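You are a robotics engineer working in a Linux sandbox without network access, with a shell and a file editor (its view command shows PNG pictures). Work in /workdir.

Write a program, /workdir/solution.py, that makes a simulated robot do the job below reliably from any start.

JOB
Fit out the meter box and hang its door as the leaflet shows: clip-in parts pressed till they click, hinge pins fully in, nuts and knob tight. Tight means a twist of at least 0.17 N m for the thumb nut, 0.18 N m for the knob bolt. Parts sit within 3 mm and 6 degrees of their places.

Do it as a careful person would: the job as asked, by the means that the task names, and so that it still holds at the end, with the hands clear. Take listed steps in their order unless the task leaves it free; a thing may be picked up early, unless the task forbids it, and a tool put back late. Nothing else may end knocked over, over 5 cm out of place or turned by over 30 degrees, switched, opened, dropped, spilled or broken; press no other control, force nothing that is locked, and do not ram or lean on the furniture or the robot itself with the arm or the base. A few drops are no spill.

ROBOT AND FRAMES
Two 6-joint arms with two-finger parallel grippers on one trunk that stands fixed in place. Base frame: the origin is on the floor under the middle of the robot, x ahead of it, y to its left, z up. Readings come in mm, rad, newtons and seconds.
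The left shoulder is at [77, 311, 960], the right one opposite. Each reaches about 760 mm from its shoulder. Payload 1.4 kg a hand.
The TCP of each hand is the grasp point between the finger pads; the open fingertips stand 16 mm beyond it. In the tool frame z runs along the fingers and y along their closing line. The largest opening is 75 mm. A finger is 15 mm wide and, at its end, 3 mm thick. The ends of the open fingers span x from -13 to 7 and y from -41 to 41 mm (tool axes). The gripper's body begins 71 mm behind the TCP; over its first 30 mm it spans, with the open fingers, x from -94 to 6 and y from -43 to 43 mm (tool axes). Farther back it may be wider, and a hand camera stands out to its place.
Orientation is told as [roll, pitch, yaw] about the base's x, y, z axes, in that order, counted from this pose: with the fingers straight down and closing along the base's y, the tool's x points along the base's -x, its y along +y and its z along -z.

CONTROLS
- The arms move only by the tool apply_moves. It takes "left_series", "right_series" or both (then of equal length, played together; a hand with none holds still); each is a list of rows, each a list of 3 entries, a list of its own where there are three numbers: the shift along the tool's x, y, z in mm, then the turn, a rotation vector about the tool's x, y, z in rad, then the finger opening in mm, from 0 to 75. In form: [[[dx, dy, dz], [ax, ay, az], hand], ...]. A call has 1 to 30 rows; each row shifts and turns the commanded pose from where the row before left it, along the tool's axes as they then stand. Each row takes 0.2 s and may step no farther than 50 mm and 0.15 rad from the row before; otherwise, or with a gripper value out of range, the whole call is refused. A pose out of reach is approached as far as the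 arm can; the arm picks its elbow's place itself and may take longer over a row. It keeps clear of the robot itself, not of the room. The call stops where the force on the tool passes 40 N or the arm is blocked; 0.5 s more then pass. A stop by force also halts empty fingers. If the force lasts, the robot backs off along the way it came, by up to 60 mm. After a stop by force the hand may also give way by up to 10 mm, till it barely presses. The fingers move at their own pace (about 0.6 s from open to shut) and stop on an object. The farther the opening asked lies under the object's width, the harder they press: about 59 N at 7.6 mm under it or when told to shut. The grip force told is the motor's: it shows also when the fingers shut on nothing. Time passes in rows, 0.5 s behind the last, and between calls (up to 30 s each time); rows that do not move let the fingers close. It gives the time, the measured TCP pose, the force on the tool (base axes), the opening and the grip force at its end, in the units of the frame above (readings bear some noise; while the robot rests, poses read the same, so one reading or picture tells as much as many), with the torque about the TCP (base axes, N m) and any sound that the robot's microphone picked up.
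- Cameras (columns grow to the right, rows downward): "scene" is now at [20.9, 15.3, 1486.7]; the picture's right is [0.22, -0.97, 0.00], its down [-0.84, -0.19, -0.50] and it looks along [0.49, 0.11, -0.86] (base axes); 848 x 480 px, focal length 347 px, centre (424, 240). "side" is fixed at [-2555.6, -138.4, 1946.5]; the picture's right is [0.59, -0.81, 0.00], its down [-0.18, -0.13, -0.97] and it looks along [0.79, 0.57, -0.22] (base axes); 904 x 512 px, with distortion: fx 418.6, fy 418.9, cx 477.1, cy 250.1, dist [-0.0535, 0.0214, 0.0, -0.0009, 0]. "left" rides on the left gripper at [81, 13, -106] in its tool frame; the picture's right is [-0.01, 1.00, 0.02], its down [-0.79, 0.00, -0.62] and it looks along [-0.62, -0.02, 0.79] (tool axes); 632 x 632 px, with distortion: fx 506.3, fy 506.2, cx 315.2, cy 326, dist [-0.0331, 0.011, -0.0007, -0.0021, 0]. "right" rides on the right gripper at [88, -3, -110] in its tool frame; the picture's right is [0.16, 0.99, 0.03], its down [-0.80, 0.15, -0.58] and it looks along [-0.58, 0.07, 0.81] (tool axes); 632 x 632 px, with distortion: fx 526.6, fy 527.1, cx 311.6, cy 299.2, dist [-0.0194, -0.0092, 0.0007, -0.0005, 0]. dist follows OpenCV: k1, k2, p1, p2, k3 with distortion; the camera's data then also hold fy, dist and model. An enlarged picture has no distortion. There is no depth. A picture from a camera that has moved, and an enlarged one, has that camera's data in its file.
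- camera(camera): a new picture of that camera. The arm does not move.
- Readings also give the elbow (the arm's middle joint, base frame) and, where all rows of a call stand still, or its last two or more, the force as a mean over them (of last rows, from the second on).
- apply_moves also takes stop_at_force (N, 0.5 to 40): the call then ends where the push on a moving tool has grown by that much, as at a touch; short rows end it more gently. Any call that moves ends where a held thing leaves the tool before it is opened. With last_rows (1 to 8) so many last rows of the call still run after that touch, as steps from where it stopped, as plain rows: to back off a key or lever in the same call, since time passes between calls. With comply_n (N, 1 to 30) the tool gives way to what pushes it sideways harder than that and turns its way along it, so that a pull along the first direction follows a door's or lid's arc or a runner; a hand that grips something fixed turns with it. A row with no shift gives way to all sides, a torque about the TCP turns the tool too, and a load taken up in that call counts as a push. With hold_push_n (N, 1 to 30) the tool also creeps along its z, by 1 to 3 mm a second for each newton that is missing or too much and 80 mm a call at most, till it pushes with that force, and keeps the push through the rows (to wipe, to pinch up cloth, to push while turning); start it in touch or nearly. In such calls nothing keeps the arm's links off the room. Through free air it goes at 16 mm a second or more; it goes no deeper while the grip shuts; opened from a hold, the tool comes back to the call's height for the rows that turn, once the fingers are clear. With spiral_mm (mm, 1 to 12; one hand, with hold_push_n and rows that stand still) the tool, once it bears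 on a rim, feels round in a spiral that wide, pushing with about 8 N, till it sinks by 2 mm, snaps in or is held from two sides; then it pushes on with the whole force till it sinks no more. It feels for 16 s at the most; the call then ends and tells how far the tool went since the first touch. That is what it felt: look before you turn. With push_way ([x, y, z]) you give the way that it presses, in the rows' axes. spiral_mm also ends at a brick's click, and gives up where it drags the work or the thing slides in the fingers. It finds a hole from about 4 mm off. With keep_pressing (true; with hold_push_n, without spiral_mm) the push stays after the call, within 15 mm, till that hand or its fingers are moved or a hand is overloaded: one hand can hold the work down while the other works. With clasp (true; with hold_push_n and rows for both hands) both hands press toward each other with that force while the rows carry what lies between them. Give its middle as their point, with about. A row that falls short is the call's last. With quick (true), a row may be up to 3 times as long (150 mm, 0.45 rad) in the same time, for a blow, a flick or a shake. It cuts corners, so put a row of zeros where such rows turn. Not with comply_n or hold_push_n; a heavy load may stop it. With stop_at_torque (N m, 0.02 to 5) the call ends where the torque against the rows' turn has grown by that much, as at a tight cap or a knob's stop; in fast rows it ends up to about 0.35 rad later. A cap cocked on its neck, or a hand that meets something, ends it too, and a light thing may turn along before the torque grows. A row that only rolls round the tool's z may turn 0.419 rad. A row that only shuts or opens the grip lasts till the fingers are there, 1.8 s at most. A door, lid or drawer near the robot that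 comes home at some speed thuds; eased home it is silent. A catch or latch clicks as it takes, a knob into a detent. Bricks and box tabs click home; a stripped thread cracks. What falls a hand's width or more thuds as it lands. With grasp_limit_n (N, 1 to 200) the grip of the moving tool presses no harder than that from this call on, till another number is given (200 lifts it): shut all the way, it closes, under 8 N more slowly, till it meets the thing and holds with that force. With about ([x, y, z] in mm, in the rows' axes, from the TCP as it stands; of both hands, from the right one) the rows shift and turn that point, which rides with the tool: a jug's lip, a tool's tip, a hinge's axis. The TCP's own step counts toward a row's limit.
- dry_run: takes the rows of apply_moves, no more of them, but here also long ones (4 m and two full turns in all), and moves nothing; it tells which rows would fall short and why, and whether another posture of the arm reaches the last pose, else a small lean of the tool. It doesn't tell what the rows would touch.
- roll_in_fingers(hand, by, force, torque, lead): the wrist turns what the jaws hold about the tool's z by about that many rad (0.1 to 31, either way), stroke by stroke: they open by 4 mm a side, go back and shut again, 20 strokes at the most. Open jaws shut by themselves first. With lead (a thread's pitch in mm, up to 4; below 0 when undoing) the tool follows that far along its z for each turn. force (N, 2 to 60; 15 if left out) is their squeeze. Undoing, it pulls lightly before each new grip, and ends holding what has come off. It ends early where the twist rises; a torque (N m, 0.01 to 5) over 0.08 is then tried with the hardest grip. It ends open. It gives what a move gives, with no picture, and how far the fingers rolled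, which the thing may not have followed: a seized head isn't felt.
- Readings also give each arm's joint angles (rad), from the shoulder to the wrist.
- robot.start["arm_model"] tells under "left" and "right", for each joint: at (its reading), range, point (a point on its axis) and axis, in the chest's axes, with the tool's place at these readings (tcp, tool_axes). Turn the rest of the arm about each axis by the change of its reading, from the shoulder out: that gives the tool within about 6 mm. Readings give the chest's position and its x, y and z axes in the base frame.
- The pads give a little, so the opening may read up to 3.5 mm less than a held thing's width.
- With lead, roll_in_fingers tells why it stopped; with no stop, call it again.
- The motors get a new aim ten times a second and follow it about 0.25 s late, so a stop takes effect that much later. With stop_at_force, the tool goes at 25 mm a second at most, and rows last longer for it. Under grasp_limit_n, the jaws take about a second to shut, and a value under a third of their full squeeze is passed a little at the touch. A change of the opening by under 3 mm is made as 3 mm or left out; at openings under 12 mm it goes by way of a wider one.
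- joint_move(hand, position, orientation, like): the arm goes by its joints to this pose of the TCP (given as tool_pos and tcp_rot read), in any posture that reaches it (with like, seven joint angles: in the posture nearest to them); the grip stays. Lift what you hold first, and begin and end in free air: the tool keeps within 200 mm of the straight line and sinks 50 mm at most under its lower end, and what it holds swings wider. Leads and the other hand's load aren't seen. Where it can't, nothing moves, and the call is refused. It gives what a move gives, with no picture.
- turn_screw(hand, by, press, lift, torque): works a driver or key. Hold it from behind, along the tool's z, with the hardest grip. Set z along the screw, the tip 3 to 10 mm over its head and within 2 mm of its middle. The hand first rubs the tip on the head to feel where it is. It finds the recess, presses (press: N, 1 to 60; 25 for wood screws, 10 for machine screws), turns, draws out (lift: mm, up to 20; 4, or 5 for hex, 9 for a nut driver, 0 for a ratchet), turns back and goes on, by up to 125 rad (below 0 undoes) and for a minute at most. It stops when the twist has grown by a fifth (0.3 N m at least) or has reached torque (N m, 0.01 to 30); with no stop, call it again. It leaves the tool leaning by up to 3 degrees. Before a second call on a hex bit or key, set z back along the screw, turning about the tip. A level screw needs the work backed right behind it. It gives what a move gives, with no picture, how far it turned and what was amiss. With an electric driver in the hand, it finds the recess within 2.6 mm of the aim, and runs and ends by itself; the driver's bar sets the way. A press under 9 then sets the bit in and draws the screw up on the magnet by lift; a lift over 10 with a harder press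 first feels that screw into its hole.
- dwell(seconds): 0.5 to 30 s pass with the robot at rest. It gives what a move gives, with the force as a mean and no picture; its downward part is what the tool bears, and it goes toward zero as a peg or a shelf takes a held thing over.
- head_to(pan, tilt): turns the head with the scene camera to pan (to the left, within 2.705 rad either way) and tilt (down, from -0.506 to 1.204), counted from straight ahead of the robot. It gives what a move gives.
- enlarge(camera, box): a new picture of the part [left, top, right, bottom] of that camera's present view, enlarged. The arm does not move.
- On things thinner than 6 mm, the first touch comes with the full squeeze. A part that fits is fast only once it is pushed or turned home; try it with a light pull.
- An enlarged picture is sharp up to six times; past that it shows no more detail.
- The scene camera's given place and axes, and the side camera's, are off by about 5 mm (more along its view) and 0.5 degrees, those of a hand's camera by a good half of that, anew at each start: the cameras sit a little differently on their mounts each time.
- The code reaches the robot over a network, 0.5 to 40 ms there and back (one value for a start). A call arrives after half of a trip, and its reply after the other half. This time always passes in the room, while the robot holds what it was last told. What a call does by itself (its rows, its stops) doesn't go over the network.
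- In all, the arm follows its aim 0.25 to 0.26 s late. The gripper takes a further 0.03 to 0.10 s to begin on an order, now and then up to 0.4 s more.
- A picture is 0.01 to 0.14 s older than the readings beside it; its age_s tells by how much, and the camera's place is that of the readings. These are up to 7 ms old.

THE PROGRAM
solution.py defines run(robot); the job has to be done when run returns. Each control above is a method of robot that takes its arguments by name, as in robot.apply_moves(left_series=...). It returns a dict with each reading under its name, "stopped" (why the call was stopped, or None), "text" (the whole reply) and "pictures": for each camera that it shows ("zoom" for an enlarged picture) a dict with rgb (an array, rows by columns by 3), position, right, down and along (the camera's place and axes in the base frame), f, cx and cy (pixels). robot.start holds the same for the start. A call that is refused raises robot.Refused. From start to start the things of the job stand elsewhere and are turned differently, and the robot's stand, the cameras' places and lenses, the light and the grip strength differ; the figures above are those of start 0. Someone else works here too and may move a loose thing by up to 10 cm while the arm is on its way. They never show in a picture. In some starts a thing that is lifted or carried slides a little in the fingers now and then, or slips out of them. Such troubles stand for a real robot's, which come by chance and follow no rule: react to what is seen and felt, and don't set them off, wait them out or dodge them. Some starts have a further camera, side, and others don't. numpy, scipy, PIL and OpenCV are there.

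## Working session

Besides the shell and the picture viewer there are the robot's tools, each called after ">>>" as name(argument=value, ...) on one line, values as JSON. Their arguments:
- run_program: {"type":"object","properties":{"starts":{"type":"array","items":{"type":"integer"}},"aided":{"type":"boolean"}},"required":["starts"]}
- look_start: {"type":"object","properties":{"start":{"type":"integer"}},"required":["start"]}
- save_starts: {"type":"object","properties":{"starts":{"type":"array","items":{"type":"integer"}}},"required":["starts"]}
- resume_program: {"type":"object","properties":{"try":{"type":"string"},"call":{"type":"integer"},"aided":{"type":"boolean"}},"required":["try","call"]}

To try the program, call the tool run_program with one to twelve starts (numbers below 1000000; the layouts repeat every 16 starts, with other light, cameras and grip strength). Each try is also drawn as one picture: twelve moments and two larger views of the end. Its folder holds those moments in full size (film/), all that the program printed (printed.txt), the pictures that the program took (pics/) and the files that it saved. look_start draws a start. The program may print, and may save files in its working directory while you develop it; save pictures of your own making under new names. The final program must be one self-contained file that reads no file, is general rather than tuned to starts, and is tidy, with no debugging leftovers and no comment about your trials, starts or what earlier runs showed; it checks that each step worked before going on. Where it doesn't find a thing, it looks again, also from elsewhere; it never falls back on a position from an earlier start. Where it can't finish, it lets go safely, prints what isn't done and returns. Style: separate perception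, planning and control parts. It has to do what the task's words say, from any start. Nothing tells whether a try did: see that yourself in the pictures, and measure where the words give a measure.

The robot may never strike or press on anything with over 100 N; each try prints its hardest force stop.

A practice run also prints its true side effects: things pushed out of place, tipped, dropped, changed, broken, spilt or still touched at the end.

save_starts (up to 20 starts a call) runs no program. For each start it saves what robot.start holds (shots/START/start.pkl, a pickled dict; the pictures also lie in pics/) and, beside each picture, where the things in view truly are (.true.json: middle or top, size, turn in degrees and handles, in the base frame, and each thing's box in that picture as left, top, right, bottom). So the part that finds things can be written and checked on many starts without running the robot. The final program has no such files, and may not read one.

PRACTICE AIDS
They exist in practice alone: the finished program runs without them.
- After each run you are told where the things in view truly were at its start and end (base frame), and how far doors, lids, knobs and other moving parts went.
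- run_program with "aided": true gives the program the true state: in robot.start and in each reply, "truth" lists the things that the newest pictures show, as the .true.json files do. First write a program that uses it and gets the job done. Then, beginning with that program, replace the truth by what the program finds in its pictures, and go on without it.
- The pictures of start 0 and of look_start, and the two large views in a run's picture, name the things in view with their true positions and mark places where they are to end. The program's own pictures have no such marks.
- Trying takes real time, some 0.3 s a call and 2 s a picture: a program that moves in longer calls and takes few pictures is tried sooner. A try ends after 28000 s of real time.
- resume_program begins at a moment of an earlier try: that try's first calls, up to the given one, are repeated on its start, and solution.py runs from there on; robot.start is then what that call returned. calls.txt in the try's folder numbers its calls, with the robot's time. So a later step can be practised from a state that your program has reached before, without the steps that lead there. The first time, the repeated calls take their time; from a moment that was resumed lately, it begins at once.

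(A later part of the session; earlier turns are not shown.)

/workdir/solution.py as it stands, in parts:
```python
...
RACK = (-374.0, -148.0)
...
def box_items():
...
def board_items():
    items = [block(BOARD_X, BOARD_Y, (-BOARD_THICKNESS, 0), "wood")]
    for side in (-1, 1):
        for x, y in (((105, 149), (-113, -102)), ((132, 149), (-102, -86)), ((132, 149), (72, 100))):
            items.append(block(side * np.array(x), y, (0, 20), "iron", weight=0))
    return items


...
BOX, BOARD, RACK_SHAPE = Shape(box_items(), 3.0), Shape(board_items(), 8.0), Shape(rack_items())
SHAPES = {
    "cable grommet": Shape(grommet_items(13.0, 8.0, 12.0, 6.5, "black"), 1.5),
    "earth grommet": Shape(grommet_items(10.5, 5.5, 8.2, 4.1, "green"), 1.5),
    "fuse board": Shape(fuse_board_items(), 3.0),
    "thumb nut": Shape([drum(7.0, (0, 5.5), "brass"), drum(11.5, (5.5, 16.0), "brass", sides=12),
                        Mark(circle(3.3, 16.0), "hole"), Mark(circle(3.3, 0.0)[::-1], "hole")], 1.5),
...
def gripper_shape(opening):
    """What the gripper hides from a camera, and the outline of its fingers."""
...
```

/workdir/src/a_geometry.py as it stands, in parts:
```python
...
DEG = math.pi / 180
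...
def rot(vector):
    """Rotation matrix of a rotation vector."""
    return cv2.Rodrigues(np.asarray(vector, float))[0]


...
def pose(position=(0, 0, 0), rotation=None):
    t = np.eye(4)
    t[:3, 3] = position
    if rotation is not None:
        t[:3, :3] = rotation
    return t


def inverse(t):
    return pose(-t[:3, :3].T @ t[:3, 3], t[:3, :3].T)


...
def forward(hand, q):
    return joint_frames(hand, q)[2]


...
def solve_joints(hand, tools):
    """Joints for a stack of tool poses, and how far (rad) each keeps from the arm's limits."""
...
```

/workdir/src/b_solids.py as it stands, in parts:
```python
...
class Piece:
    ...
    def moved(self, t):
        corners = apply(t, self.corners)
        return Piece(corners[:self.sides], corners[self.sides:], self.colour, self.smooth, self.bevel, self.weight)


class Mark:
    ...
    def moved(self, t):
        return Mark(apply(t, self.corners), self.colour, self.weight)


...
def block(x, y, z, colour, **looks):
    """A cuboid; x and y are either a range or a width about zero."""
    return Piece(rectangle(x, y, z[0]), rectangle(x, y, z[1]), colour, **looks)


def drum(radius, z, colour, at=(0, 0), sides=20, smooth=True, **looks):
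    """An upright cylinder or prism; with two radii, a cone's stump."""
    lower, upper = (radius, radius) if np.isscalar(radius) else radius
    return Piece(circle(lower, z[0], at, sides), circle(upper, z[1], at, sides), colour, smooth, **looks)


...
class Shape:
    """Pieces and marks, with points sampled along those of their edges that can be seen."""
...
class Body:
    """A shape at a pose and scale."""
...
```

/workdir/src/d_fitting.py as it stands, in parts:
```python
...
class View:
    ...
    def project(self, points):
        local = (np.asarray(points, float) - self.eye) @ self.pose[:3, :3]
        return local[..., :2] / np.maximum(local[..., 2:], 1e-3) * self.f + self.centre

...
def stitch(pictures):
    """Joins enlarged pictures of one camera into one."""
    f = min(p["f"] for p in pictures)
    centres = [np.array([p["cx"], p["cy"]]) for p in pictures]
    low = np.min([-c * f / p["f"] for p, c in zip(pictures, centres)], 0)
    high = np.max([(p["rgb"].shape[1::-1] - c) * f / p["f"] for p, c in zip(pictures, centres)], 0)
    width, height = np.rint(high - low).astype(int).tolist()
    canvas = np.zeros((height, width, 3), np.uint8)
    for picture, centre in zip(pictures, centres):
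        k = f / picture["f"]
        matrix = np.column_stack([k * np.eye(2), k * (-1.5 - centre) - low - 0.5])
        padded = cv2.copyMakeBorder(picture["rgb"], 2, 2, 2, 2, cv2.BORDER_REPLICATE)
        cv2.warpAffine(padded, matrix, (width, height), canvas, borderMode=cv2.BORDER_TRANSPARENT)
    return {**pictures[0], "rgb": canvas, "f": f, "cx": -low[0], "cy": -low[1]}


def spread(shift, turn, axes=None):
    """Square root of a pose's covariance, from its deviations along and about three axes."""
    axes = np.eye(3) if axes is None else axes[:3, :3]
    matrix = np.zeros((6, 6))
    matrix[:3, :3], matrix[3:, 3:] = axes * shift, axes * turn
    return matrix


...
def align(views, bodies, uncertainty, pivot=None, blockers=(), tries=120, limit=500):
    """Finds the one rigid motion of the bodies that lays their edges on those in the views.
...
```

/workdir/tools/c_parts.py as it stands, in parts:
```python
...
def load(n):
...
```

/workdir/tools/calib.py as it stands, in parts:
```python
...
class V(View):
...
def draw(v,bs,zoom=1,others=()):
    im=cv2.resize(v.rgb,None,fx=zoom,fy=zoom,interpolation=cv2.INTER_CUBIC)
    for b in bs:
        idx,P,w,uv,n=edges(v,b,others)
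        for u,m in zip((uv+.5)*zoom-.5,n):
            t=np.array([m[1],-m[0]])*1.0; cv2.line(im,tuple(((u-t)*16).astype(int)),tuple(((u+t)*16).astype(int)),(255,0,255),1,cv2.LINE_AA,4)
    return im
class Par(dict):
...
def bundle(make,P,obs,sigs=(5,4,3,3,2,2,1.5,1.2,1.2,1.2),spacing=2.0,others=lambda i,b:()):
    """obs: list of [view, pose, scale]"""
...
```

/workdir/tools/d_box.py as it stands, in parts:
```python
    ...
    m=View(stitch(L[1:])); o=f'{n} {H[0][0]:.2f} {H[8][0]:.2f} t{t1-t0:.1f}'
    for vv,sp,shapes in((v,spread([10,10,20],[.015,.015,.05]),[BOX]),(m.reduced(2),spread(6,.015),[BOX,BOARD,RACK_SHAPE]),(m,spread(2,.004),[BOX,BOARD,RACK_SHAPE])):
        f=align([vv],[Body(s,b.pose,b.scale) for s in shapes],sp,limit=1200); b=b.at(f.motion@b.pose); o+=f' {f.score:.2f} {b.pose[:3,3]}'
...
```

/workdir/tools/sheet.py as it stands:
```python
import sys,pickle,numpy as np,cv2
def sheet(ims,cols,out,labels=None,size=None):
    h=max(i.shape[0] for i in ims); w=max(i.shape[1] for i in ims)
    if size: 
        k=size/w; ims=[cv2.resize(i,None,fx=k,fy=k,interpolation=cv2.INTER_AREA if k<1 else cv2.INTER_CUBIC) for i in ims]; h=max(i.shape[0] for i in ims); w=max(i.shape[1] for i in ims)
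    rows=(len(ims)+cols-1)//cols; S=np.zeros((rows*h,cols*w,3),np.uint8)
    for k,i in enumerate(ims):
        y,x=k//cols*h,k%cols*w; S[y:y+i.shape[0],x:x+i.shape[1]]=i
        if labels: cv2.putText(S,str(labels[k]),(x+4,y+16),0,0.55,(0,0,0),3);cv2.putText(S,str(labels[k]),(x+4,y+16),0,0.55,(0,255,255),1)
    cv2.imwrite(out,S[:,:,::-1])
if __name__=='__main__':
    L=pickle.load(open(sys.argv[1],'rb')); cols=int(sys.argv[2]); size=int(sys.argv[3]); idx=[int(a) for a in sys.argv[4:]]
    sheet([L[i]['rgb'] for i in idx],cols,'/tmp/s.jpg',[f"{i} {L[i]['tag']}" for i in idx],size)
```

```bash
cd /workdir/tools && export OMP_NUM_THREADS=1 && sed -i 's/for vv,sp,shapes in((v,spread(\[10,10,20\],\[.015,.015,.05\]),\[BOX\]),/A=frame(Y,b.middle-v.eye); S=lambda a,d,t,y:np.hstack([spread([a,a,d],0,A)[:,:3],spread(0,[t,t,y])[:,3:]])\n    for vv,sp,shapes in((v,S(4,40,.01,.05),[BOX]),(v,S(2,15,.012,.012),[BOX,BOARD,RACK_SHAPE]),/; s/spread(6,.015)/S(1.5,5,.008,.004)/' d_box.py && python d_box.py | cut -c1-17,108-; sed -n 1,22p c_parts.py; cat > p.py <<'E'
from calib import *
J=pickle.load(open('/workdir/data/jigs2.pkl','rb')); ims=[]
for n in (0,7,11):
    L=pickle.load(open(f'/workdir/data/scene{n}.pkl','rb')); T,s,C=J[n]; m=V(stitch(L[1:])); m.pose=C; b=Body(RACK_SHAPE,T,s)
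    bs=[b,Body(BOARD,T,s),Body(SHAPES['knob bolt'],T@pose(np.array([RACK[0]+59,RACK[1],12])*s),s)]+[Body(SHAPES['hinge pin'],T@pose(np.array([RACK[0]+30.5,RACK[1]+y,22])*s,rot(-Y*90*DEG)),s) for y in(-24,24)]
    u=(m.project(b.middle)*2).astype(int); ims.append(draw(m,bs,2)[u[1]-220:u[1]+220,u[0]-320:u[0]+320])
for n in (0,5):
    L=pickle.load(open(f'/workdir/data/views{n}.pkl','rb')); print([(i,p['tag'],p['zoom']) for i,p in enumerate(L) if p['tag'][:4] in('hing','knob','sigh','wind')])
sheet(ims,3,'/tmp/s.jpg')
E
python p.py
```

```text
0 0.50 0.36 t0.2 569.51  78.07 760.76] [-0.12  0.13] [ 0.65 -0.17  0.01  0.53  0.12  0.15  0.43  0.23  2.34] 0.4
1 0.51 0.39 t0.1 623.86 -94.73 742.86] [-0.12 -0.34] [ 0.57  0.06 -0.02  0.63 -0.13 -0.04  0.42  0.37  2.61] 0.3
2 0.50 0.41 t0.1 555.18 111.41 764.31] [-0.09 -0.34] [ 0.62 -0.18  0.07  0.57  0.15 -0.52  0.43  0.21  1.82] 0.3
3 0.50 0.40 t0.1 660.29 117.57 755.17] [ 0.18 -0.01] [ 0.6   0.17 -0.01  0.64 -0.46 -2.3   0.45 -0.03  0.16] 0.3
4 0.52 0.44 t0.1 616.89 -32.59 778.77] [ 0.25 -0.35] [ 0.58  0.11  0.    0.52 -0.18 -0.25  0.39  0.11  2.79] 0.3
5 0.56 0.40 t0.1 614.48 109.03 781.61] [0.36 0.05] [ 0.62  0.12  0.02  0.61 -0.16 -0.18  0.43 -0.07  2.06] 0.4
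6 0.50 0.40 t0.1 671.7   46.14 742.92] [ 0.02 -0.  ] [ 0.59  0.19  0.14  0.47 -0.47 -0.26  0.43  0.1   2.55] 0.3
7 0.53 0.38 t0.1 612.8  -20.87 736.64] [0.37 0.19] [ 0.62 -0.16  0.08  0.59  0.02 -0.3   0.42  0.34  2.53] 0.3
8 0.48 0.39 t0.1 584.43 115.81 777.35] [0.3  0.18] [ 0.65 -0.08 -0.07  0.46  0.05 -2.95  0.43  0.09  0.4 ] 0.3
9 0.48 0.39 t0.1 566.14 148.8  744.62] [0.1 0. ] [ 0.64 -0.24 -0.    0.56  0.52 -0.57  0.45  0.24  1.07] 0.3
10 0.54 0.39 t0.1[682.43  79.32 726.29] [-0.35 -0.04] [ 0.59  0.27  0.19  0.54 -0.18 -0.35  0.43 -0.12  2.43] 0.3
11 0.52 0.40 t0.1[590.45 181.38 766.87] [0.16 0.06] [ 0.62  0.06 -0.39  0.58  0.12 -0.46  0.45 -0.03  0.72] 0.3
12 0.49 0.36 t0.1[616.67 181.75 746.07] [ 0.31 -0.37] [ 0.59  0.08 -0.05  0.5   0.07 -2.49  0.43  0.08  0.37] 0.3
13 0.52 0.37 t0.1[643.1  141.32 764.47] [0.32 0.21] [ 0.6   0.01  0.08  0.54 -0.13 -0.57  0.46  0.07  0.29] 0.3
14 0.47 0.39 t0.1[645.27 -37.45 797.73] [0.49 0.37] [ 0.6   0.44  0.1   0.54 -0.58 -0.07  0.42  0.13  2.64] 0.3
15 0.47 0.37 t0.1[575.59  65.83 800.91] [-0.18 -0.5 ] [ 0.64  0.03  0.05  0.61 -0.06 -0.4   0.42  0.17  1.97] 0.3
from a_cal import *
ALONG_X=pose(rotation=rot(Y*math.pi/2))
def load(n):
    B,x=pickle.load(open('/workdir/data/cal.pkl','rb'))[n]; L=pickle.load(open(f'/workdir/data/views{n}.pkl','rb')); VS=[]
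    for i,p in enumerate(L):
        if p['tag'] in('box','grip',''): VS.append(None); continue
        v=V(p); h=p['cam']; v.i=i
        if h!='scene':
            a=p['arms'][h]; r=dict(q=solve_joints(h,a['read'])[0],qc=solve_joints(h,a['cmd'])[0]); y=x[17:29] if h=='left' else x[29:]
            v.pose=forward(h,r['q']+y[:6]+x[5:11]*play(r))@inverse(a['read'])@v.pose@pose(y[6:9],rot(y[9:]))
        VS.append(v)
    return L[0]['truth'],VS
def carrier(P):
    w,l,h=P('w',13.3,.2),P('l',40,.001),P('h',29.6,.2)
    return [block(w,l,(0,P('h1',12)),'white',bevel=.6),block(w,l,(P('h1'),P('h2',16.5)),'white2',bevel=1.5),block(P('gw',10),P('gl',27),(P('h2'),h),'white',bevel=2.5)]
def switch(P):
    w,l,h=P('w',17.3,.2),P('l',52,.001),P('h',37.5,.2)
    return [block(w,l,(0,P('h1',22)),'white',bevel=.7),block(P('w2',17),P('l2',25),(P('h1'),P('h2',31)),'white',bevel=.7),block(P('tw',10),(P('t0',-2.5),P('t1',2.5)),(P('h2'),h),'red',bevel=1)]
def link(P):
    l,w=P('l',42,.001),P('w',15,.2)
    return [block(l,w,(0,P('h1',7)),'black',bevel=1),block(P('l2',38),P('w2',11),(P('h1'),P('h2',16.5)),'brass',bevel=.5)]+[Mark(circle(P('sr',2.8),P('h2'),(k*P('sx',12),0),12),'steel') for k in(-1,0,1)]
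def meter(P):
[(50, 'hinge pin 1', False), (51, 'hinge pin 1', True), (52, 'hinge pin 1', False), (53, 'hinge pin 1', True), (54, 'hinge pin 1', False), (55, 'hinge pin 1', True), (56, 'hinge pin 2', False), (57, 'hinge pin 2', True), (58, 'hinge pin 2', False), (59, 'hinge pin 2', True), (60, 'hinge pin 2', False), (61, 'hinge pin 2', True), (92, 'hinge 8', False), (93, 'hinge 8', True), (94, 'hinge 8', False), (95, 'hinge 8', True), (96, 'hinge 8', False), (97, 'hinge 8', True), (103, 'hinge pin 1', True), (104, 'hinge pin 2', True), (110, 'hinge 8', True), (208, 'hinge 9', False), (209, 'hinge 9', True), (210, 'hinge 9', False), (211, 'hinge 9', True), (212, 'hinge 9', False), (213, 'hinge 9', True), (223, 'hinge 9', True)]
[(50, 'hinge pin 1', False), (51, 'hinge pin 1', True), (52, 'hinge pin 1', False), (53, 'hinge pin 1', True), (54, 'hinge pin 1', False), (55, 'hinge pin 1', True), (56, 'hinge pin 2', False), (57, 'hinge pin 2', True), (58, 'hinge pin 2', False), (59, 'hinge pin 2', True), (60, 'hinge pin 2', False), (61, 'hinge pin 2', True), (86, 'hinge 7', False), (87, 'hinge 7', True), (88, 'hinge 7', False), (89, 'hinge 7', True), (90, 'hinge 7', False), (91, 'hinge 7', True), (97, 'hinge pin 1', True), (98, 'hinge pin 2', True), (103, 'hinge 7', True), (205, 'hinge 10', False), (206, 'hinge 10', True), (207, 'hinge 10', False), (208, 'hinge 10', True), (219, 'hinge 10', True)]
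```

View /tmp/s.jpg

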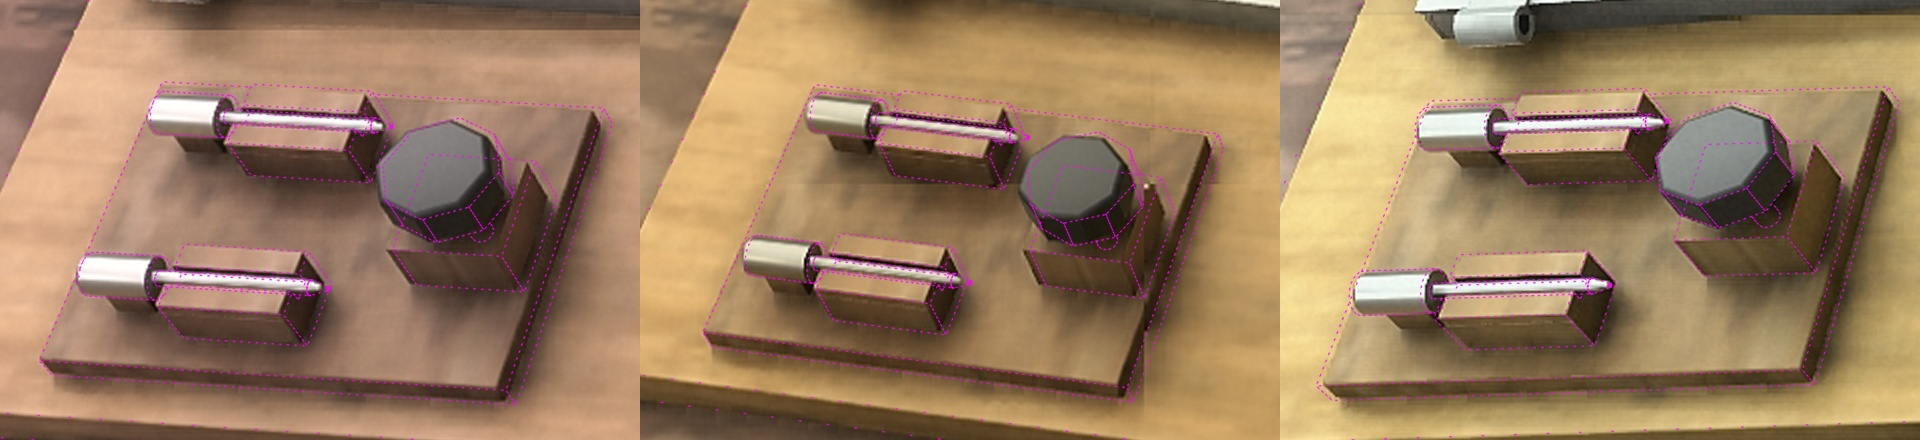

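```bash
cd /workdir/tools && export OMP_NUM_THREADS=1 && sed -i 's/k \* (-1.5 - centre)/k * (-0.5 - centre)/; s/"rgb"\], 2, 2, 2, 2,/"rgb"], 1, 1, 1, 1,/' ../src/d_fitting.py && cat > c_rack.py <<'E'
from calib import *
def hand_views(n):
    B,x=pickle.load(open('/workdir/data/cal.pkl','rb'))[n]; L=pickle.load(open(f'/workdir/data/views{n}.pkl','rb')); VS={}
    for i,p in enumerate(L):
        h=p['cam']
        if h!='scene' and p['tag']!='grip':
            v=V(p); a=p['arms'][h]; q=solve_joints(h,a['read'])[0]; y=x[17:29] if h=='left' else x[29:]
            v.pose=forward(h,q+y[:6])@inverse(a['read'])@v.pose@pose(y[6:9],rot(y[9:])); v.blockers=[Body(gripper_shape(75),forward(h,q+y[:6]))]; VS[i]=v
    return VS
def rack(P):
    h=P('h',7.8); kx=P('kx',59); k=P('k',14)
    it=[block((P('x0',-42),P('x1',76)),P('w',81),(0,h),'wood'),block((kx-k,kx+k),2*k,(h,P('kh',26)),'wood')]
    for y in(-P('py',24,.1),P('py')):
        x=(P('b0',-9),P('b1',23)); w=P('bw',9)
        it+=[block(x,(y-w,y+w),(h,20),'wood'),block(x,(y-w,y-P('g',2.6,.2)),(20,P('bh',24)),'wood'),block(x,(y+P('g'),y+w),(20,P('bh')),'wood'),block((P('s0',-29),P('s1',-16)),(y-P('sw',3.5),y+P('sw')),(h,16.4),'wood')]
    it+=[drum(P('kr',15),(P('k0',32.5),P('k1',44)),'black',sides=8,smooth=False,bevel=.5).moved(pose([kx,0,0],rot(Z*math.pi/8)))]
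    for y in(-P('py'),P('py')): it+=[p.moved(pose([30.5,y,P('pz',22)],rot(-Y*90*DEG))) for p in SHAPES['hinge pin'].pieces]
    return [i.moved(pose([P('rx',-374),P('ry',-148),0])) for i in it]
def make(P): return box_items()+[block(P('bx',904),(P('by0',-201),P('by1',143)),(-P('bt',14.6),0),'wood')]+board_items()[1:]+rack(P)
if __name__=='__main__':
    J=pickle.load(open('/workdir/data/jigs2.pkl','rb')); obs=[]; P=Par(); sh=Shape(rack(P))
    for n in range(16):
        L=pickle.load(open(f'/workdir/data/scene{n}.pkl','rb')); T,s,C=J[n]; m=V(stitch(L[1:])); m.pose=C; obs.append([m,T,s])
    for n in(0,5):
        VS=hand_views(n); T,s,C=J[n]
        for i in range(50,62,2):
            f=align([VS[i]],[Body(sh,T,s)],spread(6,.02),tries=300); obs.append([VS[i],f.motion@T,s])
    sh=bundle(make,P,obs,(4,3,3,2,2,1.5,1.2,1.2),3.0,lambda i,b:obs[i][0].blockers)
    sheet([draw(o[0],[Body(sh,o[1],o[2])]) for o in obs[16:19]],3,'/tmp/s.jpg')
E
python c_rack.py
```

```text
h=7.18(0.1) kx=58.06(0.1) k=13.77(0.0) x0=-42.58(0.1) x1=75.40(0.1) w=82.39(0.1) kh=25.24(0.2) py=23.67(0.0) b0=-9.08(0.1) b1=22.22(0.1) bw=8.75(0.0) g=1.25(0.0) bh=23.00(0.1) s0=-27.96(0.2) s1=-17.06(0.3) sw=2.72(0.2) kr=14.75(0.1) k0=31.71(0.2) k1=43.13(0.2) pz=21.14(0.1) rx=-375.40(0.1) ry=-147.72(0.1) bx=905.30(0.1) by0=-201.11(0.0) by1=142.42(0.1) bt=13.89(0.1)
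q [0.62 0.59 0.6  0.59 0.57 0.62 0.55 0.62 0.53 0.6  0.57 0.64 0.54 0.6  0.56 0.64 0.52 0.53 0.56 0.57 0.45 0.53 0.57 0.47 0.54 0.43 0.43 0.49]
```

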